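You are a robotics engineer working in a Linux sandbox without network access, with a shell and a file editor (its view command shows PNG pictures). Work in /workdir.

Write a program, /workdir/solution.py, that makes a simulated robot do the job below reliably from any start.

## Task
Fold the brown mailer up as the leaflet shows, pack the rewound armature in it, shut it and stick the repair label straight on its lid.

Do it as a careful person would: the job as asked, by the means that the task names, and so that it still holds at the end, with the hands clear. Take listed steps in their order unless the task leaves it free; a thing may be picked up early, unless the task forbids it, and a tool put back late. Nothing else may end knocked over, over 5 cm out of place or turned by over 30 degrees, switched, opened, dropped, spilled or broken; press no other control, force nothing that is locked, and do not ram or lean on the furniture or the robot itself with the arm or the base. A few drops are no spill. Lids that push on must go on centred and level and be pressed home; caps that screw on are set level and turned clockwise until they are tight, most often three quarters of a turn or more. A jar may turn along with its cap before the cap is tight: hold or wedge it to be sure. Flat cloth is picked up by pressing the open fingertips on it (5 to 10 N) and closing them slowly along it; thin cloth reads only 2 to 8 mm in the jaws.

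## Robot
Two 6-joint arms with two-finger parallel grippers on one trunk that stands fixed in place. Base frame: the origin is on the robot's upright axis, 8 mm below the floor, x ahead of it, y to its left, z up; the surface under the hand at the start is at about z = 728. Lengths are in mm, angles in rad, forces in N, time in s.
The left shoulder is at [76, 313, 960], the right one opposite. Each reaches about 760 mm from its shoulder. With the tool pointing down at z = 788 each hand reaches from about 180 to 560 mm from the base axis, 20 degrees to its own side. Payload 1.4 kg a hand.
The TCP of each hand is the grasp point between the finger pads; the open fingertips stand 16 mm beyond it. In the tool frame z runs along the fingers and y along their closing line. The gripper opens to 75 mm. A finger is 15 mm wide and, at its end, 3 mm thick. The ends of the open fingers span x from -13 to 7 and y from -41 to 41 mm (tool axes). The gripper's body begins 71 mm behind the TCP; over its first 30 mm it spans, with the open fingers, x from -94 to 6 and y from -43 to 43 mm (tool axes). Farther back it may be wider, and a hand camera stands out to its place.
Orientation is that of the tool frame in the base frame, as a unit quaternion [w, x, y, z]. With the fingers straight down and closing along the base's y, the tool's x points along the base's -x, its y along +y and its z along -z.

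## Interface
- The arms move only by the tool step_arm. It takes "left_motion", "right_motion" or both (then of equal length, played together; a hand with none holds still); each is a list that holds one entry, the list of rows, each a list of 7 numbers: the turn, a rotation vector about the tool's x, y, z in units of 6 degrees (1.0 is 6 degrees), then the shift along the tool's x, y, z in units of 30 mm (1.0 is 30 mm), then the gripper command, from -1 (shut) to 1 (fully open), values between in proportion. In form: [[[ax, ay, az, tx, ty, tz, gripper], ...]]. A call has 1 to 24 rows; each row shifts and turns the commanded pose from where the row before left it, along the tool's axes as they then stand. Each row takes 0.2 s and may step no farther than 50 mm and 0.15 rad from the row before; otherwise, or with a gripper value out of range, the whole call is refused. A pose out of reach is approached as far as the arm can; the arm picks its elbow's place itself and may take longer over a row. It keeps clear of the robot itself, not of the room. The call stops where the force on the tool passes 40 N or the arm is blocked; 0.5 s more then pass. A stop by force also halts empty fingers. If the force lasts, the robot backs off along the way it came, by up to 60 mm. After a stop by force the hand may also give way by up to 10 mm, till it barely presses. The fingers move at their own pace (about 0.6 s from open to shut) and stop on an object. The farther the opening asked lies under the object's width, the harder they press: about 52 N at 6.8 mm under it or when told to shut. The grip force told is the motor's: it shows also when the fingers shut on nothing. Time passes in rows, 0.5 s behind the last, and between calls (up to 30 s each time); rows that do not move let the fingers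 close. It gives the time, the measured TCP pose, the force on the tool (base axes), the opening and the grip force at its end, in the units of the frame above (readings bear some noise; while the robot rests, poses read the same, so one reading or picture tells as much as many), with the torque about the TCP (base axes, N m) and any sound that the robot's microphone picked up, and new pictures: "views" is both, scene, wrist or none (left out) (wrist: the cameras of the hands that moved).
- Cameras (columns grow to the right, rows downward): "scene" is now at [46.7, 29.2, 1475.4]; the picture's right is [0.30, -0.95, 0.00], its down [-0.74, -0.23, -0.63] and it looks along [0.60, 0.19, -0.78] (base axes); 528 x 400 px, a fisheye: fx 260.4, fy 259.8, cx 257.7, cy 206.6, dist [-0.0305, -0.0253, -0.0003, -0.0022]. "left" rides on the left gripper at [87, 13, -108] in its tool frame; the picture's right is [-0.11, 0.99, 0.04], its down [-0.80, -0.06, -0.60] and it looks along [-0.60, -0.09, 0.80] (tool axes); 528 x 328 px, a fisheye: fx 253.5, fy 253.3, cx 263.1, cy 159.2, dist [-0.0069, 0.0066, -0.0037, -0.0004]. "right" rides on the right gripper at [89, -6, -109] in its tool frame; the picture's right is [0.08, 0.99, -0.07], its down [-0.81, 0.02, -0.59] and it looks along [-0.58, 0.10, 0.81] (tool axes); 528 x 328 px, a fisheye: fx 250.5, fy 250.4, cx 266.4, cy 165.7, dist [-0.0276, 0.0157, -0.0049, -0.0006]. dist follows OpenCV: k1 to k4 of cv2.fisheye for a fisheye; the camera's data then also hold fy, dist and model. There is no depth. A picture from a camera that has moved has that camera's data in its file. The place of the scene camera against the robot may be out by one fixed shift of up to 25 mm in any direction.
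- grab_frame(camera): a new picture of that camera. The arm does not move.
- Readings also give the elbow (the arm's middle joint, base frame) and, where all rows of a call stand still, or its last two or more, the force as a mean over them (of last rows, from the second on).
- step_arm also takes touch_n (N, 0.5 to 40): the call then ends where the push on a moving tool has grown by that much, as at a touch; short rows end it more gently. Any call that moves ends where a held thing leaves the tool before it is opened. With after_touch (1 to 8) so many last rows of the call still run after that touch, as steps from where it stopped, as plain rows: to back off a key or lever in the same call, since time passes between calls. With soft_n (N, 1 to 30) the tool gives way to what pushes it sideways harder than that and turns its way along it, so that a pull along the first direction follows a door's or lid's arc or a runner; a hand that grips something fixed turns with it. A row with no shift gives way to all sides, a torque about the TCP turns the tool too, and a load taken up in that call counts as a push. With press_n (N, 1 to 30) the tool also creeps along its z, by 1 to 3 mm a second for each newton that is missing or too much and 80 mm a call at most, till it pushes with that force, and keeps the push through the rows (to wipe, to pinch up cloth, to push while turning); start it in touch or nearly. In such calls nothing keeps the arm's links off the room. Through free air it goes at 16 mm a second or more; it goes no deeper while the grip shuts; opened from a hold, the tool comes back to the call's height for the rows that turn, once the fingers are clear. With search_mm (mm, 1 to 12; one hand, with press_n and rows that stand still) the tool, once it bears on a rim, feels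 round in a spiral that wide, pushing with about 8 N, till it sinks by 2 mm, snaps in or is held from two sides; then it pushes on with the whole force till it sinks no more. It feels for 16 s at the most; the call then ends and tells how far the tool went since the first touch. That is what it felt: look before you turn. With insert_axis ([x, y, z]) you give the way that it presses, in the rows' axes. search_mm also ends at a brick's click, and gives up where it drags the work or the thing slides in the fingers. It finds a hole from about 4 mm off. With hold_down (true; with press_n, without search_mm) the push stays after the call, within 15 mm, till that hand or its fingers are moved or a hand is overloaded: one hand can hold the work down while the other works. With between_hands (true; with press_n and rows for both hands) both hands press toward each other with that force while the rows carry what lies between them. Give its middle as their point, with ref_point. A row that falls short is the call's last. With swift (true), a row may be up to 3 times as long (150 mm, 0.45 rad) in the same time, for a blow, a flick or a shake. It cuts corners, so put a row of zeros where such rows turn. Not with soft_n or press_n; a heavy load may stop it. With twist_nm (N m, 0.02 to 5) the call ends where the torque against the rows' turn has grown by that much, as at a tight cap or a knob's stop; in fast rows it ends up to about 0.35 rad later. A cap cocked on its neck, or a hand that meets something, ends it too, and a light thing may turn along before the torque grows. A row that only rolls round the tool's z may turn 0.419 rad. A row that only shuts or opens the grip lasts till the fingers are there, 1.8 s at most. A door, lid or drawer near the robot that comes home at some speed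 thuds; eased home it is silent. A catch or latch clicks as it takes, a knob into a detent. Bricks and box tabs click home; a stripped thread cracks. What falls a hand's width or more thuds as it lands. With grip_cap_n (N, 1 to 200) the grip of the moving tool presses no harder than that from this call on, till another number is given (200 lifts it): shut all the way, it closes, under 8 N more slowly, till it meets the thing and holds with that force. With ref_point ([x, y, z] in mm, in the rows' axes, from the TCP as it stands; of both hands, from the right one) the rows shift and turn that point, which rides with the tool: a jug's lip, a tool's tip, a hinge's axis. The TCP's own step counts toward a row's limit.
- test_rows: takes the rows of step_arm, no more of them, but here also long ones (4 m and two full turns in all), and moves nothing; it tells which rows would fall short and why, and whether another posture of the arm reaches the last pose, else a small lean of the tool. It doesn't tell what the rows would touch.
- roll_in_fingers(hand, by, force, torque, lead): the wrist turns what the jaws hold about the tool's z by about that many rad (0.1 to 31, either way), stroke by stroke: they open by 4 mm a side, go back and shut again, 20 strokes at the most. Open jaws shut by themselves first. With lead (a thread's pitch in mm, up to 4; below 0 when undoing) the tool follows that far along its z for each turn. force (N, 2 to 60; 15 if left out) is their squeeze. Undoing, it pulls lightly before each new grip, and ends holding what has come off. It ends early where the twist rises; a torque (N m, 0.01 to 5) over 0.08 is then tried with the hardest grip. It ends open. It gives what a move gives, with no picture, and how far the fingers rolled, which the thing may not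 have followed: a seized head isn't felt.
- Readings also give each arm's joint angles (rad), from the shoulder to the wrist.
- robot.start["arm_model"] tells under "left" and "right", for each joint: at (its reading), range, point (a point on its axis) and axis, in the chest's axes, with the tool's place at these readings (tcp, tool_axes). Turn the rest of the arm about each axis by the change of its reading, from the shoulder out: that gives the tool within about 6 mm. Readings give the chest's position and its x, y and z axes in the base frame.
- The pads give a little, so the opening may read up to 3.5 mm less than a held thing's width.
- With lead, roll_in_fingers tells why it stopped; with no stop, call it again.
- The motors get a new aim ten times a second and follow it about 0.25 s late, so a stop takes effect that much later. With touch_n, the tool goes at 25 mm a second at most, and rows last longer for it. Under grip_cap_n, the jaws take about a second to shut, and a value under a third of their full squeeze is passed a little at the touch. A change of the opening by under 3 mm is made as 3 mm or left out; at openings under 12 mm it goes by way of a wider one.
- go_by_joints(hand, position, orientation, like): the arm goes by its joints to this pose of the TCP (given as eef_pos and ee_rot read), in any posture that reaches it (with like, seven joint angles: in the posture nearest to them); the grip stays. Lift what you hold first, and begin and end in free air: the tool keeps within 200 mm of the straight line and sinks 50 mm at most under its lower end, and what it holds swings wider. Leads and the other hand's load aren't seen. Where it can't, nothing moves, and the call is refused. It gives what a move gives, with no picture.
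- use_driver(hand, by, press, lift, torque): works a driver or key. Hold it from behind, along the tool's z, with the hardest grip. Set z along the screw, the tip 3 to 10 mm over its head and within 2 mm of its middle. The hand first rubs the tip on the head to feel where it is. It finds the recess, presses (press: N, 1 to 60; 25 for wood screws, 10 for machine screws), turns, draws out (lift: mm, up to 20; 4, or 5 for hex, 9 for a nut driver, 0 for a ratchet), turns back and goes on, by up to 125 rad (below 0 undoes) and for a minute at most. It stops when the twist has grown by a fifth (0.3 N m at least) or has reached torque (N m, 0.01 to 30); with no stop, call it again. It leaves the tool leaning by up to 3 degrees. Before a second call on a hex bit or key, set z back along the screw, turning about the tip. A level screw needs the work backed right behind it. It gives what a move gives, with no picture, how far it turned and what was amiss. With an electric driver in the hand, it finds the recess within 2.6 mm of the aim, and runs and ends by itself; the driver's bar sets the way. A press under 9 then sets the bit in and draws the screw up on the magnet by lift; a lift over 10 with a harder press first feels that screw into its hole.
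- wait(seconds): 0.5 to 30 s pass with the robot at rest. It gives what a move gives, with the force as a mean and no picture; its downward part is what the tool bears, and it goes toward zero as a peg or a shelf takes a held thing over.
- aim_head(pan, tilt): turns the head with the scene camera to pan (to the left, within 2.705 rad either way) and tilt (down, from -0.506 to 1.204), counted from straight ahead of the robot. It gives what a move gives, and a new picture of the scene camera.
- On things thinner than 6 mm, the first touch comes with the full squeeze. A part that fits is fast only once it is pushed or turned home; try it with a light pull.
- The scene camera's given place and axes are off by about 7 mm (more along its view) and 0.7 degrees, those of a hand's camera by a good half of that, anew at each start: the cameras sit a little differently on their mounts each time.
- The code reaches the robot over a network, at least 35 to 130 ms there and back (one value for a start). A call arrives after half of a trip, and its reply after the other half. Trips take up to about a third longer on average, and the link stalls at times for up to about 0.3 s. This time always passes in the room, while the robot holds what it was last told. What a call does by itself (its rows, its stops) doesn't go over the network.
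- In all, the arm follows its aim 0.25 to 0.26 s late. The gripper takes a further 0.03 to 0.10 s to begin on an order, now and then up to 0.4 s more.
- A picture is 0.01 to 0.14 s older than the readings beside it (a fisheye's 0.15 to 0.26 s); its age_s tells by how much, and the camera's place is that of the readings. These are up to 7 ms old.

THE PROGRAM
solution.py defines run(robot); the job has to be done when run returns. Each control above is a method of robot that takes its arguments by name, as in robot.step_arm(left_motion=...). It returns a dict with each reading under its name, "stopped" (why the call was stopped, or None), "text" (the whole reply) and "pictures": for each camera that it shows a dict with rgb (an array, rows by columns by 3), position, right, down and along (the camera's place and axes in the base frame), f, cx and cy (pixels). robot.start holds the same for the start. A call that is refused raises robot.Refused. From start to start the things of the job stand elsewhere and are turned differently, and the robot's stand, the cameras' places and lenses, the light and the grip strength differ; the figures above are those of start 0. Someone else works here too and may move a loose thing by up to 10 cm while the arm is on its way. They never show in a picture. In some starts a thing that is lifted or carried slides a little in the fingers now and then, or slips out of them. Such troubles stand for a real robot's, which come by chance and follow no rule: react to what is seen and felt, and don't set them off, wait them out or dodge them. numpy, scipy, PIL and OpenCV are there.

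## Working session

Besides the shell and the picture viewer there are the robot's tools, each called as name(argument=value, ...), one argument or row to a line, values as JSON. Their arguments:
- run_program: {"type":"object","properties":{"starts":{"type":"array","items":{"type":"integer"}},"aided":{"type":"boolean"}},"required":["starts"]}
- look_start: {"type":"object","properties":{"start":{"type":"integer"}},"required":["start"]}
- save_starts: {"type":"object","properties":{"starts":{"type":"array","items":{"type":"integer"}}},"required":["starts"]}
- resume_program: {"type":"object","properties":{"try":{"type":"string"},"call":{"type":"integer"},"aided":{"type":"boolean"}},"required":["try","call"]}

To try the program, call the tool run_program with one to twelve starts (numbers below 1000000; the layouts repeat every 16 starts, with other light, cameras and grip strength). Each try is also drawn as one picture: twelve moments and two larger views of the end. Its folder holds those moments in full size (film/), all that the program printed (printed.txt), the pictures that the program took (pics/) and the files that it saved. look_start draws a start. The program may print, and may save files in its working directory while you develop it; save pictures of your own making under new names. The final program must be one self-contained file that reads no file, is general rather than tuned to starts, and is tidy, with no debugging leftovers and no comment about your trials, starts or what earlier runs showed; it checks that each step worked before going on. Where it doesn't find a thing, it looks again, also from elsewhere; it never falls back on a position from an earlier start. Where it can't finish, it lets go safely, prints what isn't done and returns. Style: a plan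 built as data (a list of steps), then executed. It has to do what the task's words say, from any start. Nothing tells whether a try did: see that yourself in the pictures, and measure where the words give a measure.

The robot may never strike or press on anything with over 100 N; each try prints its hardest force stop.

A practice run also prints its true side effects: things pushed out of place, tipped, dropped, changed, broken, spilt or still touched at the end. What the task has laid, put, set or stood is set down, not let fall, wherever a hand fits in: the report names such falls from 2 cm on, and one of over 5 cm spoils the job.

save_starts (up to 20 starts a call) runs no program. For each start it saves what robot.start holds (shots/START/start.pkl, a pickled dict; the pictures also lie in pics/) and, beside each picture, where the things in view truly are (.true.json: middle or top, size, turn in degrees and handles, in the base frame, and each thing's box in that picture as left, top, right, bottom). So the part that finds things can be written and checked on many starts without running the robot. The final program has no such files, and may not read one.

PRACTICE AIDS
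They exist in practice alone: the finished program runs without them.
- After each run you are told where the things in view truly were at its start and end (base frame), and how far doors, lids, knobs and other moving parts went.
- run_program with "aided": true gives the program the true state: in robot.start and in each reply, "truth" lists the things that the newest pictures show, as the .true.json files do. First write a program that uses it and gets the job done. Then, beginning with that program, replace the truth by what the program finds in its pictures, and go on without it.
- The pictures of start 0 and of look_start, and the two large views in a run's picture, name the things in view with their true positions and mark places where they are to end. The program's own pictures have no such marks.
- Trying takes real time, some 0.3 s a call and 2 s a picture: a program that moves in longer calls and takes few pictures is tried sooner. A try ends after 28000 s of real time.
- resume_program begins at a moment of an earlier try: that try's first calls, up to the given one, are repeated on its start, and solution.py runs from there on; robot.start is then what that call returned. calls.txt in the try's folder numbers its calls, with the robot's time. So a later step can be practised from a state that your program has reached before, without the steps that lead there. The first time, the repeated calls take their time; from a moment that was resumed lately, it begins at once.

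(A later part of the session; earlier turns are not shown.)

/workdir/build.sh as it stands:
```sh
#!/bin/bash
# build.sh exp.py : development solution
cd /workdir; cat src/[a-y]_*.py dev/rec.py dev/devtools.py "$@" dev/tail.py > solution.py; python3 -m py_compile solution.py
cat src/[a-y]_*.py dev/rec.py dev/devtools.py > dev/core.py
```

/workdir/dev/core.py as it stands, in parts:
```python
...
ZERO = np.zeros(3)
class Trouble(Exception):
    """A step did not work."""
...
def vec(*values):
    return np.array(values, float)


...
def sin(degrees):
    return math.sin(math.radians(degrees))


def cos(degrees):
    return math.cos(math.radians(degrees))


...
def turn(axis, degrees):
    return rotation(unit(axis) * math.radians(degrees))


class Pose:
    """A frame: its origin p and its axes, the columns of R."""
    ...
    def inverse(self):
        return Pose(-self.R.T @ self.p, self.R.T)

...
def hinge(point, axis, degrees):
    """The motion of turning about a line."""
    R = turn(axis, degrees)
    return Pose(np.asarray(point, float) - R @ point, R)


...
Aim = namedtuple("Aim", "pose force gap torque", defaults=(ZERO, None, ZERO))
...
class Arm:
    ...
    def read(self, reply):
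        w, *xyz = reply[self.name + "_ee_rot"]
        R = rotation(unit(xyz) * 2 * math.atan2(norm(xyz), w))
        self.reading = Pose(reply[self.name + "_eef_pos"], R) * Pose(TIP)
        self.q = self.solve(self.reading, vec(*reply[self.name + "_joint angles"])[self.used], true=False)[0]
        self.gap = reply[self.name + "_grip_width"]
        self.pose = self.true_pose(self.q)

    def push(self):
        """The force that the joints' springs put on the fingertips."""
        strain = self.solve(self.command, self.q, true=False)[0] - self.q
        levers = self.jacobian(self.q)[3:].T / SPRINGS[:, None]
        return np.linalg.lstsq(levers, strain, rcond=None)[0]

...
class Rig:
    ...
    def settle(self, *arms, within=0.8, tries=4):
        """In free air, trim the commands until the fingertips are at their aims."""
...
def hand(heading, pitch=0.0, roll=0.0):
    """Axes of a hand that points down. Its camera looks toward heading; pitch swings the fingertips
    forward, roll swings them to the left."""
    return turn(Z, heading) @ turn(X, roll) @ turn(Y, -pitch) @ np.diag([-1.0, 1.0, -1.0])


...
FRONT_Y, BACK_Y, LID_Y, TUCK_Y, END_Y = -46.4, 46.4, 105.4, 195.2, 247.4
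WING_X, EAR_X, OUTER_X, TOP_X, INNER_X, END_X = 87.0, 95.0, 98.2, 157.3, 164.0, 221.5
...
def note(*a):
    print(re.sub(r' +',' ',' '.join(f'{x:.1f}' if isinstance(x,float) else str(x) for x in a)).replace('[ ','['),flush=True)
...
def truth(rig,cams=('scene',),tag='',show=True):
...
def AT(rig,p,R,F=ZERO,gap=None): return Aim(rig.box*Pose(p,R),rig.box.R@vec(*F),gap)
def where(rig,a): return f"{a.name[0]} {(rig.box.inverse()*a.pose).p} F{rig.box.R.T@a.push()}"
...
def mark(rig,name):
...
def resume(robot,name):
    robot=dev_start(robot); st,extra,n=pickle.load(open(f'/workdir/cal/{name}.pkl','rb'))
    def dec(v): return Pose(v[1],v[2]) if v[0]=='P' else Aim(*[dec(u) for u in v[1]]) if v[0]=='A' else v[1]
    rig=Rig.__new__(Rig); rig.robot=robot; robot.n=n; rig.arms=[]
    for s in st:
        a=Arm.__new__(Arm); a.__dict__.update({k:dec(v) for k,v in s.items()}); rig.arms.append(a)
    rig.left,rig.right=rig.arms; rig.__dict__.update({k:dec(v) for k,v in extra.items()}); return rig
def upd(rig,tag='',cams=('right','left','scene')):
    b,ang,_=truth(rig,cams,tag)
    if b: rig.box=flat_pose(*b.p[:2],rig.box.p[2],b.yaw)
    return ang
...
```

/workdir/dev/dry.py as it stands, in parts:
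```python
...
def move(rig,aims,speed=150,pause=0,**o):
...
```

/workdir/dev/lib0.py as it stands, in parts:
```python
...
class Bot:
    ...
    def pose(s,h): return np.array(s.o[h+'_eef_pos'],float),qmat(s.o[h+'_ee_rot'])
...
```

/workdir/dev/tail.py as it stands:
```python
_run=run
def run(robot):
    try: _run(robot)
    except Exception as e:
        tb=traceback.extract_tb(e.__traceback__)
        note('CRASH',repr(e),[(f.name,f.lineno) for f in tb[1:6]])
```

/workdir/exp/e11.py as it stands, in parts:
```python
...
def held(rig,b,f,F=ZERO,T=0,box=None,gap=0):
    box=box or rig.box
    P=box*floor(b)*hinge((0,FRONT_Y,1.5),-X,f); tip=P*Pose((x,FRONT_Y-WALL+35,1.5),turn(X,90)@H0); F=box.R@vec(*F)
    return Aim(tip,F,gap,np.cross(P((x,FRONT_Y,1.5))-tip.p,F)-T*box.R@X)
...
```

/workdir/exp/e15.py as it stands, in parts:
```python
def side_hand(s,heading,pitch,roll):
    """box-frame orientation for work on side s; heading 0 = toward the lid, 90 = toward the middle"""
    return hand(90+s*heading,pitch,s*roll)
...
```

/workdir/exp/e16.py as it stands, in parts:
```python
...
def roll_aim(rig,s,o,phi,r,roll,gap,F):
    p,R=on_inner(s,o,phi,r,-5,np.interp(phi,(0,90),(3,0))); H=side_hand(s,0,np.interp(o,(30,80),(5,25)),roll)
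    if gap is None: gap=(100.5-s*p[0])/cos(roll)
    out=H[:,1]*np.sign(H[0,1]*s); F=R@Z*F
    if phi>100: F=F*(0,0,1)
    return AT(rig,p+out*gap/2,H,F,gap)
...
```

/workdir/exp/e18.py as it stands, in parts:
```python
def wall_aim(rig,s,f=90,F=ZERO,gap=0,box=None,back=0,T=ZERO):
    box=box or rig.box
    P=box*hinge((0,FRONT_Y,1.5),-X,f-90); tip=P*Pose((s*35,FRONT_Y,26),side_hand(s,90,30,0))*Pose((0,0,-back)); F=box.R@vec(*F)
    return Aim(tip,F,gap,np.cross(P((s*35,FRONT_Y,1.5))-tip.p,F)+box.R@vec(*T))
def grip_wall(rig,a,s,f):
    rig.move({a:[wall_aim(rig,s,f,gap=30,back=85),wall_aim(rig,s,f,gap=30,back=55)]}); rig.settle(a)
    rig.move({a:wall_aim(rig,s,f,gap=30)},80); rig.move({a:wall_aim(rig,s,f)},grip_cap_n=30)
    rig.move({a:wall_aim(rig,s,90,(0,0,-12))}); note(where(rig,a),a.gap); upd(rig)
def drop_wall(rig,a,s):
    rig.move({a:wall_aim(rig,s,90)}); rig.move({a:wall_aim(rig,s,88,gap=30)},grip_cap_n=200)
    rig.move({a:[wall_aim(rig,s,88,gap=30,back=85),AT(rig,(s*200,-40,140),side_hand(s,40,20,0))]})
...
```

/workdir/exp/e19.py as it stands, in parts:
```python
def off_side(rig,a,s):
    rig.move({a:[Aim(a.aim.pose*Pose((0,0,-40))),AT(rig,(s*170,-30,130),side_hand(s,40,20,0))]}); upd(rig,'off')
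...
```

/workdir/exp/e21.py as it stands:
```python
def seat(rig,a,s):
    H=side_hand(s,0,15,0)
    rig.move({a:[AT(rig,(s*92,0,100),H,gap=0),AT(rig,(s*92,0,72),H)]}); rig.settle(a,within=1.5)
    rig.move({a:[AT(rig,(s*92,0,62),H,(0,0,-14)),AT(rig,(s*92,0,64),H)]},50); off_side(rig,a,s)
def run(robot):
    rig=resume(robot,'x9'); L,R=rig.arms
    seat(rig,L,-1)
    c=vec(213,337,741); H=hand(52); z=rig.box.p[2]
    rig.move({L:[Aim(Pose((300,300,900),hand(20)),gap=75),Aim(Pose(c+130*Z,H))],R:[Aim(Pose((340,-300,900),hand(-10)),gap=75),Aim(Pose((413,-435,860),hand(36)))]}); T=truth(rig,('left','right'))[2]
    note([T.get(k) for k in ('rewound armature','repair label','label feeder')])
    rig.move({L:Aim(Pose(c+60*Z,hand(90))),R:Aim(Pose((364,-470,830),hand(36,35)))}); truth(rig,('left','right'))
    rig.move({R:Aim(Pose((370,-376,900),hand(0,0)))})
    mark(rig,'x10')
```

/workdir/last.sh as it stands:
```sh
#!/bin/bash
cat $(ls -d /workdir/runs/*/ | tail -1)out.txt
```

```bash
cd /workdir
cat > exp/e23.py <<'E'
def pack(rig,c,yaw,lean):
    L=rig.left; H=turn(Y,lean)@hand(yaw); G=Pose(c+H@vec(0,0,9),H)
    rig.move({L:[Aim(G*Pose((0,0,-70)),gap=62),Aim(G*Pose((0,0,-35)))]}); rig.settle(L,within=1.5); rig.move({L:Aim(G)},80)
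    rig.move({L:Aim(G,gap=0)},400,grip_cap_n=200); note(L.gap)
    rig.move({L:[Aim(Pose(G.p+vec(10,0,40),H),4*Z),Aim(Pose(G.p+vec(60,0,110),H),4*Z)]},100); note(where(rig,L),L.gap)
    pitch=math.degrees(math.asin(H[:,2]@vec(cos(yaw),sin(yaw),0))); K=hand(0,pitch); P=lambda z,w=4,gap=None:AT(rig,vec(0,4,z)+K@vec(0,0,9),K,(0,0,w),gap)
    rig.move({L:[P(130),P(90)]}); rig.settle(L,within=1.2); note(where(rig,L),L.gap,truth(rig,('left',))[2].get('rewound armature'))
    rig.move({L:[P(24),P(20,0)]},60); note(where(rig,L)); rig.move({L:P(21,0,48)},60); rig.move({L:[P(90,0),P(130,0),AT(rig,(-190,0,170),hand(30))]})
    note(truth(rig,('left','scene'))[2].get('rewound armature')); return upd(rig)
def UP(rig,B): return rig.box*hinge((0,BACK_Y,1.5),X,B-90)
def tuck_aim(rig,s,B,t=0,gap=0,back=0,F=ZERO,T=ZERO):
    P=UP(rig,B)*hinge((0,BACK_Y,150.3),X,t)*Pose((s*20,BACK_Y,165),side_hand(s,90,48,0))*Pose((0,0,-back))
    return Aim(P,F,gap,T)
def grip_tuck(rig,a,s,B):
    rig.move({a:[tuck_aim(rig,s,B,0,50,120),tuck_aim(rig,s,B,0,50,70)]}); rig.settle(a,within=1.5)
    rig.move({a:tuck_aim(rig,s,B,0,50)},100); rig.move({a:tuck_aim(rig,s,B)},400,grip_cap_n=30)
    rig.move({a:tuck_aim(rig,s,84)}); note(where(rig,a),a.gap); upd(rig)
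def drop_tuck(rig,a,s,B,t=0):
    rig.move({a:tuck_aim(rig,s,B,t,40)},grip_cap_n=200); rig.move({a:tuck_aim(rig,s,B,t,40,120)})
def wing(rig,a,h,s,B=84,hold=2):
    U=UP(rig,B); H=side_hand(s,90,48,0); held=h.aim
    def W(w,M=0,r=36,off=2,dz=0,gap=None):
        n=vec(s*sin(w),cos(w),0); p=vec(s*WING_X,BACK_Y,108+dz)+r*vec(s*cos(w),-sin(w),0)+off*n
        if gap is None: gap=max(0,BACK_Y+3-p[1])
        return Aim(U*Pose(p+Y*gap/2+s*X*5,H),U.R@(-n*M/r),gap)
    def go(P,v=80):
        A=[W(*p) for p in P]
        rig.move({a:A,h:[held._replace(force=-.7*u.force,torque=-.7*np.cross(u.pose.p-held.pose.p,u.force)*Z) for u in A]},v); note(where(rig,a),a.gap); return upd(rig)
    rig.move({a:[W(-10,0,120,2,50),W(-15,0,60),W(-15,0,36)]})
    go([(0,0,36,5),(15,120,36,5),(30,80,36,4),(60,80)]); go([(90,100),(120,120)]); go([(150,140)])
    rig.move({a:W(175,0,34,gap=6)._replace(gap=0),h:held},grip_cap_n=15); note(a.gap); upd(rig)
    rig.robot.wait(seconds=hold)
    rig.move({a:[W(150),W(120),W(90),W(70),W(40,0,90,2,40)]},grip_cap_n=200); return upd(rig,'free')
def run(robot):
    rig=resume(robot,'x10'); L,R=rig.arms
    A=pack(rig,vec(213,337,741),52,15); mark(rig,'x11')
    grip_tuck(rig,L,-1,A['B']); wing(rig,R,L,1); drop_tuck(rig,L,-1,84); A=upd(rig)
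    grip_tuck(rig,R,1,A['B']); wing(rig,L,R,-1,hold=6); mark(rig,'x12')
    for P in ([(80,0,0),(78,15,250),(76,30,200),(74,60,170)],[(72,90,200),(70,115,240)]):
        rig.move({R:[tuck_aim(rig,1,B,t,F=UP(rig,B).R@Y*M/150,T=rig.box.R@X*M) for B,t,M in P]},120); note(where(rig,R)); upd(rig)
    rig.robot.wait(seconds=6)
    rig.move({R:[tuck_aim(rig,1,78,90),tuck_aim(rig,1,84,65)]}); drop_tuck(rig,R,1,84,65); upd(rig,'free'); mark(rig,'x13')
E
./build.sh exp/e9.py exp/e15.py exp/e23.py; python3 dev/dry.py
```

```text
pack 670 left 1/2 (1, ['plate 7']) 
pack 670 left 1/1 (0, ['plate 0']) 
pack 671 left 1/1 (0, ['plate 0']) 
pack 672 left 1/2 (0, ['plate 11']) 
pack 674 left 1/2 (0, ['UNREACHED 1deg 0mm q=[ 45.  62.  40.  86.  93. -39.]']) 
pack 675 left 1/3 (1, ['UNREACHED 1deg 0mm q=[ 45.  62.  40.  86.  93. -39.]']) 
wing 696 right 1/3 (0, ['UNREACHED 3deg 0mm q=[  2.  53.  53.  86.  43. -93.]']) 
grip_tuck 682 right 1/2 (0, ['UNREACHED 2deg 0mm q=[ 14.  44.  49.  86.  42. -76.]']) 
run 707 right 1/2 (1, ['UNREACHED 7deg 0mm q=[ 31.  52. 132. -86.  66. -93.]']) 
```

```bash
cd /workdir && sed -i 's/(72,90,200),(70,115,240)/(70,90,200),(63,115,240)/' exp/e23.py && ./build.sh exp/e9.py exp/e15.py exp/e23.py
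```

```text
(no output)
```

resume_program(
  try="053_start7",
  call=316,
  aided=true,
)

```text
start 7: the program ran to its end; ended at 415 s after 103 calls; force stops 0; side effects: none; picture: runs/054_start7/film.png
truly, at the start (base frame, mm): brown mailer middle [335.0, 4.0, 724.0], turned -75.0 degrees; rewound armature middle [213.0, 337.0, 741.0], turned 52.0 degrees; brown mailer inside top [339.0, 5.0, 726.0], turned -75.0 degrees; repair label middle [413.0, -435.0, 798.0], turned -54.0 degrees; brown mailer left back ear middle [378.0, 134.0, 724.0], turned to 0.0 degrees (shut 90.0, open 0.0); brown mailer left outer wall middle [302.0, 128.0, 724.0], turned to -0.0 degrees (shut 90.0, open 0.0); brown mailer left wall top middle [294.0, 160.0, 724.0], turned to -0.0 degrees (shut 90.0, open 0.0); brown mailer left lid wing middle [453.0, 147.0, 724.0], turned to 0.0 degrees (shut 90.0, open 0.0); brown mailer left inner wall middle [286.0, 191.0, 724.0], turned to -0.0 degrees (shut 90.0, open 0.0); brown mailer back wall middle [408.0, 24.0, 724.0], turned to -0.0 degrees (shut 90.0, open 0.0); brown mailer right inner wall middle [383.0, -182.0, 724.0], turned to -0.0 degrees (shut 90.0, open 0.0); brown mailer left front ear middle [234.0, 97.0, 724.0], turned to -0.0 degrees (shut 90.0, open 0.0); brown mailer right wall top middle [375.0, -151.0, 724.0], turned to -0.0 degrees (shut 90.0, open 0.0); brown mailer lid middle [480.0, 42.0, 724.0], turned to -0.0 degrees (shut 90.0, open 0.0); brown mailer right outer wall middle [367.0, -119.0, 724.0], turned to -0.0 degrees (shut 90.0, open 0.0); brown mailer right front ear middle [292.0, -126.0, 724.0], turned to -0.0 degrees (shut 90.0, open 0.0)
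truly, at the end (base frame, mm): brown mailer middle [340.0, 39.0, 724.0], turned -77.0 degrees; rewound armature middle [318.0, 36.0, 744.0], turned -77.0 degrees; brown mailer inside top [344.0, 40.0, 726.0], turned -77.0 degrees; repair label middle [413.0, -435.0, 798.0], turned -54.0 degrees; brown mailer left lid wing middle [386.0, 160.0, 825.0], turned to 16.8 degrees (shut 90.0, open 0.0); brown mailer left wall top middle [318.0, 132.0, 784.0], turned to 86.3 degrees (shut 90.0, open 0.0); brown mailer tuck flap middle [410.0, 55.0, 885.0], turned to 62.2 degrees (shut 90.0, open 0.0); brown mailer left back ear middle [353.0, 140.0, 757.0], turned to 89.2 degrees (shut 90.0, open 0.0); brown mailer right lid wing middle [441.0, -49.0, 823.0], turned to -1.4 degrees (shut 90.0, open 0.0); brown mailer left outer wall middle [317.0, 135.0, 754.0], turned to 89.5 degrees (shut 90.0, open 0.0); brown mailer lid middle [416.0, 57.0, 823.0], turned to 1.2 degrees (shut 90.0, open 0.0); brown mailer left inner wall middle [319.0, 128.0, 755.0], turned to 93.0 degrees (shut 90.0, open 0.0); brown mailer right wall top middle [362.0, -54.0, 783.0], turned to 89.7 degrees (shut 90.0, open 0.0); brown mailer left front ear middle [293.0, 126.0, 752.0], turned to 89.4 degrees (shut 90.0, open 0.0); brown mailer right outer wall middle [362.0, -57.0, 754.0], turned to 89.5 degrees (shut 90.0, open 0.0); brown mailer right inner wall middle [361.0, -50.0, 755.0], turned to 89.6 degrees (shut 90.0, open 0.0)
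truly, parts that move: brown mailer left back ear turns from 90 (shut) to 0 (open) degrees: 0 at the start, 0 to 89.9 on the way, 89.2 at the end; brown mailer left outer wall turns from 90 (shut) to 0 (open) degrees: -0 at the start, -0 to 90.3 on the way, 89.5 at the end; brown mailer left wall top turns from 90 (shut) to 0 (open) degrees: -0 at the start, -0 to 86.4 on the way, 86.3 at the end; brown mailer left lid wing turns from 90 (shut) to 0 (open) degrees: 0 at the start, -4.9 to 36.9 on the way, 16.8 at the end; brown mailer left inner wall turns from 90 (shut) to 0 (open) degrees: -0 at the start, -0 to 100.2 on the way, 93 at the end; brown mailer back wall turns from 90 (shut) to 0 (open) degrees: -0 at the start, -0 to 72.3 on the way, 71.9 at the end; brown mailer right inner wall turns from 90 (shut) to 0 (open) degrees: -0 at the start, -0 to 89.6 on the way, 89.6 at the end; brown mailer left front ear turns from 90 (shut) to 0 (open) degrees: -0 at the start, -0 to 89.4 on the way, 89.4 at the end
```

```bash
cd /workdir && ./last.sh
```

```text
35.7
l [-334.9 -83.2 120.8] F[0.1 0.5 4.1] 35.7
unreached left [395.8 14.9 844.2] [45.1 61.6 40.5 85.7 93.4 -38.7] 0.9 0.1
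#325 B=71 F=90 Lbe=89 Li=92 Lo=89 Lt=86 Rbe=89 Ri=89 Ro=89 Rt=89 box=(392, 13, 724, -83, 0)
l [-1.2 5. 81. ] F[0.1 -0.1 2.8] 35.7 {'name': 'rewound armature', 'centre': [398.0, 11.0, 812.0], 'size': [155.0, 36.0, 36.0], 'yaw': -82.0, 'tilt': 12, 'foot_top_z': [790.0, 834.0]}
l [-1.9 3.5 12. ] F[-0.6 -0.2 -0.9]
#330 
{'name': 'rewound armature', 'centre': [396.0, 12.0, 744.0], 'size': [155.0, 36.0, 36.0], 'yaw': -82.0, 'tilt': 11, 'foot_top_z': [723.0, 765.0]}
#333 
MARK x11 333
l [-21.2 71.8 165.6] F[0. -0.9 -0. ] 2.3
#344 box=(391, 13, 726, -83, 2) lid=9 tuck=2
r [102.4 34.5 110. ] F[0.2 0. 0.8] 33.4
#349 box=(386, 14, 726, -83, 2) lid=6 tuck=5
r [76.4 48.1 111.8] F[-3. 2.2 -2.1] 35.0
#353 Rw=-3 box=(381, 13, 726, -80, 1)
r [76.7 60. 109.2] F[-3.7 3.1 -2.5] 22.8
#357 box=(379, 15, 726, -79, 1)
9.1
#361 Rw=-1 box=(378, 15, 724, -79, 0)
#366 free box=(375, 14, 724, -80, 0) lid=4 tuck=7
#371 lid=0 tuck=1
unreached right [505.5 -55. 940.5] [15.4 56.5 34.4 85.7 38.3 -68.3] 13.1 2.2
unreached right [473.9 11.1 880. ] [21.3 65.6 34.4 85.7 29.9 -77.9] 14.1 6.9
r [15. 69.6 172.9] F[1.3 -0.8 -1.5] 2.3
#382 box=(363, 1, 739, -79, 8) lid=6 tuck=5
l [-117.7 39.2 108.3] F[4.6 0. -2.3] 32.7
#387 Lw=36 box=(358, -9, 739, -80, 9) lid=4
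l [-80. 63.1 116.6] F[2.9 -0. -1.2] 35.7
#391 Lw=16 box=(348, 7, 736, -79, 6) tuck=3
l [-51. 83. 116.4] F[3. 1.3 -2.3] 22.8
#395 box=(348, 5, 734, -81, 5)
2.7
#399 box=(356, 7, 730, -79, 3) lid=11 tuck=-1
#404 free box=(350, 22, 728, -80, 5) lid=2 tuck=2
MARK x12 404
r [20.4 74.8 153.4] F[0.1 2.1 -0.1]
#408 box=(351, 29, 725, -78, 0) lid=9 tuck=50
r [23.3 108.4 141.7] F[3.8 -5.7 3. ]
#412 box=(368, 39, 724, -78, 0) lid=-3 tuck=107
#419 free Lfe=89 box=(340, 39, 724, -77, 0) lid=1 tuck=62
MARK x13 419
```

```bash
cd /workdir
cat > exp/e24.py <<'E'
def nudge(rig,a,s,B0=70):
    H=side_hand(s,90,50,0)
    N=lambda B,x,dz=0,F=0:Aim(UP(rig,B)*Pose((s*x,BACK_Y+6,100+dz),turn(X,90-B)@H),rig.box.R@vec(0,-F,0),0)
    rig.move({a:[N(80,190,30),N(B0-8,160),N(B0-8,110)]}); rig.move({a:N(92,110,0,1.2)},80); upd(rig,'nudge')
    rig.move({a:[N(78,110),N(78,170,10),AT(rig,(s*200,-20,130),side_hand(s,40,20,0))]}); upd(rig,'free')
def side(rig,a,h,s,nud):
    tilted=rig.box*Pose(5*Z)*hinge((-s*OUTER_X,0,0),-s*Y,3)*hinge((0,BACK_Y,0),-X,4)
    H=side_hand(s,0,5,30)
    rig.move({h:wall_aim(rig,-s,box=tilted),a:[AT(rig,(s*240,-5,90),H,gap=0)]})
    rig.move({a:[AT(rig,(s*240,-5,20),H),AT(rig,(s*238,-5,3),H),AT(rig,(s*215,-5,3),H)]},80)
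    def S(o,phi,r):
        aim=roll_aim(rig,s,o,phi,r,33,0,1); return aim._replace(force=aim.force-rig.box.R@X*s*1.5)
    rig.move({a:[S(8,8,50),S(15,14,50),S(25,16,50)],h:[wall_aim(rig,-s,90,(0,0,-6)),wall_aim(rig,-s,90,(0,0,-14))]},70); upd(rig)
    P=[(35,10,47,33,0,.5),(50,8,45,35,0,.6),(65,8,42,38,20,.7),(78,8,36,41,50,.8),(90,10,30,41,60,1.5),(90,30,30,41,60,4),(90,50,33,41,None,2.5),(90,65,38,41,None,1.5),(90,90,40,30,None,1.5),(90,112,42,22,None,2),(90,135,45,15,None,2),(90,158,50,4,None,2)]
    rig.move({a:[roll_aim(rig,s,*p) for p in P]},70)
    H=side_hand(s,0,25,-2); held=h.aim
    W=lambda z,gap,x=95,F=ZERO:AT(rig,(s*x,-5,z),H,F,gap)
    rig.move({a:W(22,0)},60,grip_cap_n=20,pause=2); upd(rig)
    rig.move({a:[W(20,0,95,(s*6,0,0)),W(20,16,97,(s*6,0,0))],h:held._replace(force=held.force-rig.box.R@X*s*3)},100,grip_cap_n=200)
    rig.move({a:W(10,16,97,(s*6,0,-6))},30); note(where(rig,a)); upd(rig)
    rig.move({a:[W(10,16,96),W(12,26),W(75,30)],h:held},100); upd(rig)
    if nud: off_side(rig,a,s); nudge(rig,a,s,80)
    seat(rig,a,s)
def run(robot):
    rig=resume(robot,'x6'); L,R=rig.arms
    nudge(rig,R,1); side(rig,R,L,1,True)
    drop_wall(rig,L,-1); A=upd(rig,'free'); grip_wall(rig,R,1,A['F']); side(rig,L,R,-1,False); drop_wall(rig,R,1)
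    rig.move({L:[Aim(Pose((340,300,860),hand(0)),gap=75)]}); upd(rig)
    A=pack(rig,vec(213,337,741),52,15); mark(rig,'x11')
    if A['B']<80: return
    grip_tuck(rig,L,-1,A['B']); wing(rig,R,L,1,88); drop_tuck(rig,L,-1,88); A=upd(rig)
    grip_tuck(rig,R,1,A['B']); wing(rig,L,R,-1,88,hold=6); mark(rig,'x12')
E
sed -i 's/rig.move({a:tuck_aim(rig,s,84)})/rig.move({a:tuck_aim(rig,s,88)})/' exp/e23.py
./build.sh exp/e9.py exp/e15.py exp/e16.py exp/e18.py exp/e19.py exp/e21.py exp/e23.py exp/e24.py; python3 dev/dry.py
```

```text
pack 770 left 1/2 (1, ['plate 7']) 
pack 770 left 1/1 (0, ['plate 0']) 
pack 771 left 1/1 (0, ['plate 0']) 
pack 772 left 1/2 (0, ['plate 11']) 
pack 774 left 1/2 (0, ['UNREACHED 2deg 0mm q=[ 45.  63.  38.  86.  94. -39.]']) 
pack 775 left 1/3 (1, ['UNREACHED 7deg 7mm q=[ 45.  65.  34.  86.  94. -33.]']) 
grip_tuck 782 right 1/2 (0, ['UNREACHED 3deg 0mm q=[ 13.  45.  48.  86.  42. -77.]']) 
```

resume_program(
  try="044_start7",
  call=199,
  aided=true,
)

```text
start 7: the program ran to its end; ended at 359 s after 127 calls; force stops 0; side effects: none; picture: runs/055_start7/film.png
truly, at the start (base frame, mm): brown mailer middle [335.0, 4.0, 724.0], turned -75.0 degrees; rewound armature middle [213.0, 337.0, 741.0], turned 52.0 degrees; brown mailer inside top [339.0, 5.0, 726.0], turned -75.0 degrees; repair label middle [413.0, -435.0, 798.0], turned -54.0 degrees; brown mailer left back ear middle [378.0, 134.0, 724.0], turned to 0.0 degrees (shut 90.0, open 0.0); brown mailer left outer wall middle [302.0, 128.0, 724.0], turned to -0.0 degrees (shut 90.0, open 0.0); brown mailer left wall top middle [294.0, 160.0, 724.0], turned to -0.0 degrees (shut 90.0, open 0.0); brown mailer left lid wing middle [453.0, 147.0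, 724.0], turned to 0.0 degrees (shut 90.0, open 0.0); brown mailer left inner wall middle [286.0, 191.0, 724.0], turned to -0.0 degrees (shut 90.0, open 0.0); brown mailer back wall middle [408.0, 24.0, 724.0], turned to -0.0 degrees (shut 90.0, open 0.0); brown mailer right inner wall middle [383.0, -182.0, 724.0], turned to -0.0 degrees (shut 90.0, open 0.0); brown mailer left front ear middle [234.0, 97.0, 724.0], turned to -0.0 degrees (shut 90.0, open 0.0); brown mailer right wall top middle [375.0, -151.0, 724.0], turned to -0.0 degrees (shut 90.0, open 0.0); brown mailer lid middle [480.0, 42.0, 724.0], turned to -0.0 degrees (shut 90.0, open 0.0); brown mailer right outer wall middle [367.0, -119.0, 724.0], turned to -0.0 degrees (shut 90.0, open 0.0); brown mailer right front ear middle [292.0, -126.0, 724.0], turned to -0.0 degrees (shut 90.0, open 0.0)
truly, at the end (base frame, mm): brown mailer middle [396.0, 8.0, 724.0], turned -86.0 degrees; rewound armature middle [402.0, 5.0, 744.0], turned -85.0 degrees; brown mailer inside top [400.0, 9.0, 726.0], turned -86.0 degrees; repair label middle [413.0, -435.0, 798.0], turned -54.0 degrees; brown mailer right inner wall middle [404.0, -110.0, 788.0], turned to 64.1 degrees (shut 90.0, open 0.0); brown mailer right wall top middle [406.0, -133.0, 768.0], turned to 38.1 degrees (shut 90.0, open 0.0); brown mailer left lid wing middle [460.0, 121.0, 825.0], turned to 0.9 degrees (shut 90.0, open 0.0); brown mailer left inner wall middle [388.0, 121.0, 790.0], turned to 67.0 degrees (shut 90.0, open 0.0); brown mailer left wall top middle [386.0, 145.0, 772.0], turned to 35.0 degrees (shut 90.0, open 0.0); brown mailer right lid wing middle [475.0, -95.0, 825.0], turned to 1.3 degrees (shut 90.0, open 0.0);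 brown mailer right outer wall middle [404.0, -111.0, 745.0], turned to 43.2 degrees (shut 90.0, open 0.0); brown mailer right front ear middle [374.0, -89.0, 754.0], turned to 89.5 degrees (shut 90.0, open 0.0); brown mailer right back ear middle [437.0, -87.0, 756.0], turned to 81.3 degrees (shut 90.0, open 0.0); brown mailer left outer wall middle [388.0, 126.0, 747.0], turned to 48.8 degrees (shut 90.0, open 0.0); brown mailer left back ear middle [423.0, 107.0, 756.0], turned to 85.5 degrees (shut 90.0, open 0.0); brown mailer left front ear middle [361.0, 101.0, 754.0], turned to 89.7 degrees (shut 90.0, open 0.0)
truly, parts that move: brown mailer left back ear turns from 90 (shut) to 0 (open) degrees: 0 at the start, -17.8 to 146.4 on the way, 85.5 at the end; brown mailer left outer wall turns from 90 (shut) to 0 (open) degrees: -0 at the start, -0 to 90.4 on the way, 48.8 at the end; brown mailer left wall top turns from 90 (shut) to 0 (open) degrees: -0 at the start, -1.5 to 64.5 on the way, 35 at the end; brown mailer left lid wing turns from 90 (shut) to 0 (open) degrees: 0 at the start, 0 to 0.9 on the way, 0.9 at the end; brown mailer left inner wall turns from 90 (shut) to 0 (open) degrees: -0 at the start, -0.3 to 116.9 on the way, 67 at the end; brown mailer back wall turns from 90 (shut) to 0 (open) degrees: -0 at the start, -0 to 144.2 on the way, 75.7 at the end; brown mailer right inner wall turns from 90 (shut) to 0 (open) degrees: -0 at the start, -0 to 112.8 on the way, 64.1 at the end; brown mailer left front ear turns from 90 (shut) to 0 (open) degrees: -0 at the start, -20.2 to 165.3 on the way, 89.7 at the end
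```

```bash
cd /workdir && ./last.sh
```

```text
#204 nudge B=93 F=91 Lbe=85 Lfe=97 Rbe=84 Rfe=100 Rw=4 box=(399, 7, 726, -83, 2)
#208 free B=85 F=89 Rw=1 box=(399, 7, 724, -83, 0)
#214 B=83 F=92 Ri=8 Ro=24 Rt=9 box=(395, 18, 725, -83, 0)
#220 Rbe=89 Rfe=89 Ri=111 Ro=90 Rt=68
r [103.5 -5.9 4.5] F[5.6 -0.3 -4.8]
#225 
#229 Rbe=84 Ri=66 Ro=61 Rt=39
#233 off Ri=64 Ro=51
#238 nudge B=91 Rbe=86 Rw=3 box=(395, 17, 726, -83, 2) lid=3
#242 free B=85 Rw=1 box=(395, 17, 725, -83, 0) lid=1
#252 off B=76
#258 free Rbe=84
r [36.3 -45. 26.1] F[0. 0.1 -11.5] 2.3
#269 F=90 box=(398, 17, 725, -84, 0)
#275 Li=8 Lo=26 Lt=9 box=(395, 8, 725, -85, 0)
#281 Lbe=90 Lfe=89 Li=116 Lo=90 Lt=63
l [-103.5 -6.9 6.7] F[-5.7 0. -6.1]
#286 
#290 Lbe=85 Li=69 Lo=64 Lt=36
#299 off Li=67 Lo=48
#306 F=86 box=(397, 8, 724, -86, 0)
35.7
l [-335.7 -105.7 121. ] F[0. 0.6 4. ] 35.7
unreached left [400.9 9.7 844.2] [45.5 62.5 38.7 85.7 93.8 -41.5] 1.5 0.1
#318 
l [-1.7 2.3 78.9] F[0.4 -0.1 4.1] 35.7 {'name': 'rewound armature', 'centre': [401.0, 8.0, 809.0], 'size': [155.0, 36.0, 36.0], 'yaw': -86.0, 'tilt': 12, 'foot_top_z': [786.0, 831.0]}
l [-0.5 3.6 13.4] F[-0.4 0.3 -1.6]
#323 Rbe=81 Ro=43
{'name': 'rewound armature', 'centre': [402.0, 5.0, 744.0], 'size': [155.0, 36.0, 36.0], 'yaw': -85.0, 'tilt': 11, 'foot_top_z': [723.0, 765.0]}
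#326 
MARK x11 326
```

```bash
cd /workdir && python3 - <<'E'
s=open('exp/e24.py').read()
a=s.index("    H=side_hand(s,0,25,-2); held"); b=s.index("    if nud:")
s=s[:a]+"""    upd(rig,'low'); mark(rig,'low%d'%s); latch(rig,a,h,s)
"""+s[b:]
s=s.replace("def side(","""def latch(rig,a,h,s):
    H=side_hand(s,0,25,-5); held=h.aim
    rig.robot.wait(seconds=5)
    W=lambda z,gap,x=95,F=ZERO:AT(rig,(s*x,-5,z),H,F,gap)
    C=lambda N:held._replace(force=held.force-rig.box.R@X*s*N*.8,torque=held.torque+Z*s*N*.8*40)
    rig.move({a:[W(22,0),W(22,0,95,(s*5,0,0))],h:[held,C(5)]},80,grip_cap_n=20); upd(rig)
    for N in (8,12,15):
        rig.move({a:[W(24,20,99,(s*4,0,0)),W(24,20,99,(s*N,0,0)),W(14,20,99,(s*N,0,-N))],h:[C(4),C(N),C(N*.7)]},100,grip_cap_n=200); note(where(rig,a),where(rig,h)); c='click' in rig.heard; upd(rig)
        if c: break
    rig.move({a:[W(14,20,97),W(14,28),W(75,30)],h:held},100); upd(rig)
def side(""")
s=s.replace("    if nud: off_side(rig,a,s); nudge(rig,a,s,80)\n","    if _ALL.get('Ro' if s>0 else 'Lo',90)<85: raise Trouble('open')\n")
open('exp/e24.py','w').write(s)
E
./build.sh exp/e9.py exp/e15.py exp/e16.py exp/e18.py exp/e19.py exp/e21.py exp/e23.py exp/e24.py; python3 dev/dry.py | grep -v pack
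```

```text
grip_tuck 782 right 1/2 (0, ['UNREACHED 3deg 0mm q=[ 13.  45.  48.  86.  42. -77.]']) 
```

resume_program(
  try="044_start7",
  call=199,
  aided=true,
)

```text
start 7: the program ran to its end; ended at 271 s after 41 calls; force stops 0; side effects: post box front is still touched; post box right inner is still touched; picture: runs/056_start7/film.png
truly, at the start (base frame, mm): brown mailer middle [335.0, 4.0, 724.0], turned -75.0 degrees; rewound armature middle [213.0, 337.0, 741.0], turned 52.0 degrees; brown mailer inside top [339.0, 5.0, 726.0], turned -75.0 degrees; repair label middle [413.0, -435.0, 798.0], turned -54.0 degrees; brown mailer left back ear middle [378.0, 134.0, 724.0], turned to 0.0 degrees (shut 90.0, open 0.0); brown mailer left outer wall middle [302.0, 128.0, 724.0], turned to -0.0 degrees (shut 90.0, open 0.0); brown mailer left wall top middle [294.0, 160.0, 724.0], turned to -0.0 degrees (shut 90.0, open 0.0); brown mailer left lid wing middle [453.0, 147.0, 724.0], turned to 0.0 degrees (shut 90.0, open 0.0); brown mailer left inner wall middle [286.0, 191.0, 724.0], turned to -0.0 degrees (shut 90.0, open 0.0); brown mailer back wall middle [408.0, 24.0, 724.0], turned to -0.0 degrees (shut 90.0, open 0.0); brown mailer right inner wall middle [383.0, -182.0, 724.0], turned to -0.0 degrees (shut 90.0, open 0.0); brown mailer left front ear middle [234.0, 97.0, 724.0], turned to -0.0 degrees (shut 90.0, open 0.0); brown mailer right wall top middle [375.0, -151.0, 724.0], turned to -0.0 degrees (shut 90.0, open 0.0); brown mailer lid middle [480.0, 42.0, 724.0], turned to -0.0 degrees (shut 90.0, open 0.0); brown mailer right outer wall middle [367.0, -119.0, 724.0], turned to -0.0 degrees (shut 90.0,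 open 0.0); brown mailer right front ear middle [292.0, -126.0, 724.0], turned to -0.0 degrees (shut 90.0, open 0.0)
truly, at the end (base frame, mm): brown mailer middle [395.0, 17.0, 725.0], turned -83.0 degrees; rewound armature middle [213.0, 337.0, 741.0], turned 52.0 degrees; brown mailer inside top [399.0, 17.0, 726.0], turned -83.0 degrees; brown mailer right inner wall middle [408.0, -82.0, 788.0], turned to 68.6 degrees (shut 90.0, open 0.0); brown mailer front wall middle [350.0, 11.0, 754.0], turned to 91.0 degrees (shut 90.0, open 0.0); brown mailer right wall top middle [411.0, -111.0, 778.0], turned to 40.8 degrees (shut 90.0, open 0.0); brown mailer left front ear middle [358.0, 105.0, 752.0], turned to 97.0 degrees (shut 90.0, open 0.0); brown mailer right front ear middle [382.0, -81.0, 752.0], turned to 89.5 degrees (shut 90.0, open 0.0); brown mailer right outer wall middle [410.0, -96.0, 750.0], turned to 58.7 degrees (shut 90.0, open 0.0); brown mailer right back ear middle [437.0, -76.0, 755.0], turned to 84.2 degrees (shut 90.0, open 0.0); brown mailer right lid wing middle [467.0, -84.0, 827.0], turned to 1.4 degrees (shut 90.0, open 0.0); brown mailer left back ear middle [413.0, 116.0, 755.0], turned to 85.5 degrees (shut 90.0, open 0.0); brown mailer left outer wall middle [380.0, 144.0, 725.0], turned to 0.8 degrees (shut 90.0, open 0.0); brown mailer back wall middle [445.0, 23.0, 754.0], turned to 82.9 degrees (shut 90.0, open 0.0); brown mailer lid middle [454.0, 24.0, 828.0], turned to 1.0 degrees (shut 90.0, open 0.0); brown mailer left wall top middle [375.0, 176.0, 725.0], turned to -0.0 degrees (shut 90.0, open 0.0)
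truly, parts that move: brown mailer left back ear turns from 90 (shut) to 0 (open) degrees: 0 at the start, 0 to 85.5 on the way, 85.5 at the end; brown mailer left outer wall turns from 90 (shut) to 0 (open) degrees: -0 at the start, -0 to 2.4 on the way, 0.8 at the end; brown mailer left wall top turns from 90 (shut) to 0 (open) degrees: -0 at the start, -0.2 to -0 on the way, -0 at the end; brown mailer left lid wing turns from 90 (shut) to 0 (open) degrees: 0 at the start, 0 to 0.9 on the way, 0.9 at the end; brown mailer left inner wall turns from 90 (shut) to 0 (open) degrees: -0 at the start, -0 to -0 on the way, -0 at the end; brown mailer back wall turns from 90 (shut) to 0 (open) degrees: -0 at the start, -0 to 93 on the way, 82.9 at the end; brown mailer right inner wall turns from 90 (shut) to 0 (open) degrees: -0 at the start, -0 to 112.7 on the way, 68.6 at the end; brown mailer left front ear turns from 90 (shut) to 0 (open) degrees: -0 at the start, -0 to 97 on the way, 97 at the end
```

```bash
cd /workdir && ./last.sh
```

```text
#204 nudge B=93 F=91 Lbe=85 Lfe=97 Rbe=84 Rfe=100 Rw=4 box=(399, 7, 726, -83, 2)
#208 free B=85 F=89 Rw=1 box=(399, 7, 724, -83, 0)
#214 B=83 F=91 Ri=8 Ro=23 Rt=9 box=(395, 18, 725, -83, 0)
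#219 low Rbe=89 Rfe=97 Ri=87 Ro=89 Rt=69
MARK low1 219
#224 Rfe=89 Ri=111
r [107. -8.1 6.4] F[7.5 -0.9 -5.5] l [-39. -46.8 22.7] F[-1.6 0.4 -18.3]
#228 
r [109.6 -11. 5.1] F[11.4 -0.9 -9.4] l [-40.3 -48. 21.8] F[-4. 0.2 -17.7]
#232 Rt=67
r [112. -14.2 4. ] F[14.4 -0.5 -12.8] l [-42.1 -48.1 21.1] F[-5.8 0.2 -17.3]
#236 
#240 Rbe=84 Ri=68 Ro=58 Rt=40
CRASH Trouble('open') [('run', 840), ('side', 836)]
```

```bash
cd /workdir
python3 - <<'E'
s=open('exp/e24.py').read()
a=s.index("def latch("); b=s.index("def side(")
s=s[:a]+"""def latch(rig,a,h,s):
    H=side_hand(s,0,25,-5)
    W=lambda z,gap,x=95,F=ZERO:AT(rig,(s*x,-8,z),H,F,gap)
    rig.move({a:W(22,0)},80,grip_cap_n=20,pause=2); A=upd(rig)
    if s>0:
        drop_wall(rig,h,-s); grip_tuck(rig,h,-s,A['B']); rig.move({h:tuck_aim(rig,-s,92,F=-10*Z)}); upd(rig,'swapped')
    held=h.aim
    C=lambda N:held._replace(force=held.force-rig.box.R@X*s*N*(.4 if s>0 else .8))
    rig.move({a:W(22,0,95,(s*5,0,0)),h:C(5)})
    for N in (8,12,15):
        rig.move({a:[W(26,20,99,(s*4,0,0)),W(26,20,99,(s*N,0,0))],h:[C(4),C(N)]},100,grip_cap_n=200); note(where(rig,a)); c='click' in rig.heard; upd(rig)
        rig.move({a:W(22,20,99,(s*N,0,-N)),h:C(N*.7)},100); note(where(rig,a),where(rig,h)); c|='click' in rig.heard; upd(rig)
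        if c: break
    rig.move({a:[W(14,20,97),W(14,28),W(75,30)],h:held},100); upd(rig)
"""+s[b:]
s=s.replace("""    rig=resume(robot,'x6'); L,R=rig.arms
    nudge(rig,R,1); side(rig,R,L,1,True)
    drop_wall(rig,L,-1);""","""    rig=resume(robot,'low1'); L,R=rig.arms
    latch(rig,R,L,1)
    if _ALL.get('Ro',90)<85: return
    seat(rig,R,1); drop_tuck(rig,L,-1,90); rig.move({L:AT(rig,(-200,-40,140),side_hand(-1,40,20,0))});""")
open('exp/e24.py','w').write(s)
E
./build.sh exp/e9.py exp/e15.py exp/e16.py exp/e18.py exp/e19.py exp/e21.py exp/e23.py exp/e24.py; python3 dev/dry.py | grep -v pack
```

```text
grip_tuck 782 right 1/2 (0, ['UNREACHED 2deg 0mm q=[ 14.  45.  47.  86.  42. -75.]']) 
```

resume_program(
  try="056_start7",
  call=219,
  aided=true,
)

```text
start 7: the program ran to its end; ended at 285 s after 47 calls; force stops 0; side effects: post box flap is still touched; post box right roll is still touched; post box right inner is still touched; picture: runs/057_start7/film.png
truly, at the start (base frame, mm): brown mailer middle [335.0, 4.0, 724.0], turned -75.0 degrees; rewound armature middle [213.0, 337.0, 741.0], turned 52.0 degrees; brown mailer inside top [339.0, 5.0, 726.0], turned -75.0 degrees; repair label middle [413.0, -435.0, 798.0], turned -54.0 degrees; brown mailer left back ear middle [378.0, 134.0, 724.0], turned to 0.0 degrees (shut 90.0, open 0.0); brown mailer left outer wall middle [302.0, 128.0, 724.0], turned to -0.0 degrees (shut 90.0, open 0.0); brown mailer left wall top middle [294.0, 160.0, 724.0], turned to -0.0 degrees (shut 90.0, open 0.0); brown mailer left lid wing middle [453.0, 147.0, 724.0], turned to 0.0 degrees (shut 90.0, open 0.0); brown mailer left inner wall middle [286.0, 191.0, 724.0], turned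 to -0.0 degrees (shut 90.0, open 0.0); brown mailer back wall middle [408.0, 24.0, 724.0], turned to -0.0 degrees (shut 90.0, open 0.0); brown mailer right inner wall middle [383.0, -182.0, 724.0], turned to -0.0 degrees (shut 90.0, open 0.0); brown mailer left front ear middle [234.0, 97.0, 724.0], turned to -0.0 degrees (shut 90.0, open 0.0); brown mailer right wall top middle [375.0, -151.0, 724.0], turned to -0.0 degrees (shut 90.0, open 0.0); brown mailer lid middle [480.0, 42.0, 724.0], turned to -0.0 degrees (shut 90.0, open 0.0); brown mailer right outer wall middle [367.0, -119.0, 724.0], turned to -0.0 degrees (shut 90.0, open 0.0); brown mailer right front ear middle [292.0, -126.0, 724.0], turned to -0.0 degrees (shut 90.0, open 0.0)
truly, at the end (base frame, mm): brown mailer middle [391.0, 8.0, 729.0], turned -82.0 degrees; rewound armature middle [213.0, 337.0, 741.0], turned 52.0 degrees; brown mailer inside top [395.0, 9.0, 730.0], turned -82.0 degrees; brown mailer right wall top middle [407.0, -103.0, 793.0], turned to 41.2 degrees (shut 90.0, open 0.0); brown mailer right inner wall middle [403.0, -73.0, 790.0], turned to 76.0 degrees (shut 90.0, open 0.0); brown mailer tuck flap middle [437.0, 22.0, 903.0], turned to 3.0 degrees (shut 90.0, open 0.0); brown mailer right front ear middle [377.0, -89.0, 762.0], turned to 88.1 degrees (shut 90.0, open 0.0); brown mailer right outer wall middle [406.0, -97.0, 761.0], turned to 72.8 degrees (shut 90.0, open 0.0); brown mailer right lid wing middle [455.0, -88.0, 836.0], turned to -1.5 degrees (shut 90.0, open 0.0); brown mailer lid middle [439.0, 19.0, 832.0], turned to 2.3 degrees (shut 90.0, open 0.0); brown mailer left lid wing middle [423.0, 126.0, 827.0], turned to 0.9 degrees (shut 90.0, open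 0.0); brown mailer front wall middle [343.0, 2.0, 758.0], turned to 86.5 degrees (shut 90.0, open 0.0); brown mailer back wall middle [438.0, 16.0, 758.0], turned to 87.7 degrees (shut 90.0, open 0.0); brown mailer left back ear middle [405.0, 108.0, 753.0], turned to 85.4 degrees (shut 90.0, open 0.0); brown mailer left front ear middle [350.0, 97.0, 754.0], turned to 96.9 degrees (shut 90.0, open 0.0); brown mailer left outer wall middle [373.0, 135.0, 724.0], turned to 2.4 degrees (shut 90.0, open 0.0)
truly, parts that move: brown mailer left back ear turns from 90 (shut) to 0 (open) degrees: 0 at the start, 0 to 85.5 on the way, 85.4 at the end; brown mailer left outer wall turns from 90 (shut) to 0 (open) degrees: -0 at the start, -0 to 3.6 on the way, 2.4 at the end; brown mailer left wall top turns from 90 (shut) to 0 (open) degrees: -0 at the start, -0.2 to -0 on the way, -0 at the end; brown mailer left lid wing turns from 90 (shut) to 0 (open) degrees: 0 at the start, 0 to 0.9 on the way, 0.9 at the end; brown mailer left inner wall turns from 90 (shut) to 0 (open) degrees: -0 at the start, -0.2 to -0 on the way, -0.2 at the end; brown mailer back wall turns from 90 (shut) to 0 (open) degrees: -0 at the start, -0 to 93 on the way, 87.7 at the end; brown mailer right inner wall turns from 90 (shut) to 0 (open) degrees: -0 at the start, -0 to 116.3 on the way, 76 at the end; brown mailer left front ear turns from 90 (shut) to 0 (open) degrees: -0 at the start, -0 to 97 on the way, 96.9 at the end
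```

```bash
cd /workdir && ./last.sh
```

```text
#223 B=83 F=91 Lbe=85 Lfe=97 Rbe=89 Rfe=89 Ri=112 Ro=90 Rt=67 box=(395, 18, 724, -82, 0)
l [-20.1 56.1 161.8] F[-0.9 -0.4 1.4] 2.3
#233 Ri=114 Rt=65 box=(395, 21, 725, -82, 0) lid=5
#237 swapped lid=9
r [107.6 -6.9 22.6] F[6.5 -1.5 2.8]
#242 B=85 Rt=63 lid=5 tuck=2
r [106.9 -12.8 11.8] F[7.1 -1.4 -4.4] l [-21.5 46.1 158.7] F[-3.3 -1.4 -6.8]
#246 box=(395, 19, 724, -81, 0)
r [112.9 -11.8 21. ] F[9.6 -1.4 2.8]
#250 B=90 F=89 Lo=2 Ri=116 box=(394, 13, 729, -81, 4)
r [109.6 -13.5 13.7] F[10.7 -1.7 -7.3] l [-24.7 44.4 159.7] F[-5.3 -0.9 -6.9]
#254 box=(394, 12, 726, -81, 1) lid=0
r [116.6 -10.2 23.1] F[11.8 -1.2 1.5]
#258 box=(395, 3, 731, -80, 4)
r [111.4 -15.9 14.3] F[13.4 -1.6 -11. ] l [-31.1 45.9 161.7] F[-6.5 -1. -6.9]
#262 Ri=114 Rt=65
#266 B=87 F=86 Ri=76 Ro=72 Rt=41 box=(391, 8, 729, -82, 2) lid=2
```

```bash
cd /workdir && cat > exp/e25.py <<'E'
def run(robot):
    rig=resume(robot,'x10'); L,R=rig.arms; U=UP(rig,72); a,s=L,-1
    for p in (35,48,65):
        H=side_hand(s,90,p,0); z0=202.5-87*cos(p)+6*sin(p)
        P=lambda z,gap,N=0:Aim(U*Pose((-s*35,BACK_Y,z),H),U.R@Z*-N,gap)
        rig.move({a:[P(235,40)._replace(pose=U*Pose((s*40,BACK_Y,235),H)),P(z0+20,40),P(z0+15,18)]}); rig.settle(a)
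        out=[]
        for dz in range(10,-50,-6):
            rig.move({a:P(z0+dz,18)},40); f=(U.R.T@a.push())[2]; Q=U.inverse()*a.pose; out.append(f'{Q.p[2]-202.5:.0f}:{f:.1f}')
            if f<-4.5: break
        note(p,z0-202.5,math.degrees(math.acos(-Q.R[2,2])),out); upd(rig)
        rig.move({a:P(z0+20,40)})
E
./build.sh exp/e9.py exp/e15.py exp/e23.py exp/e25.py
```

```text
(no output)
```

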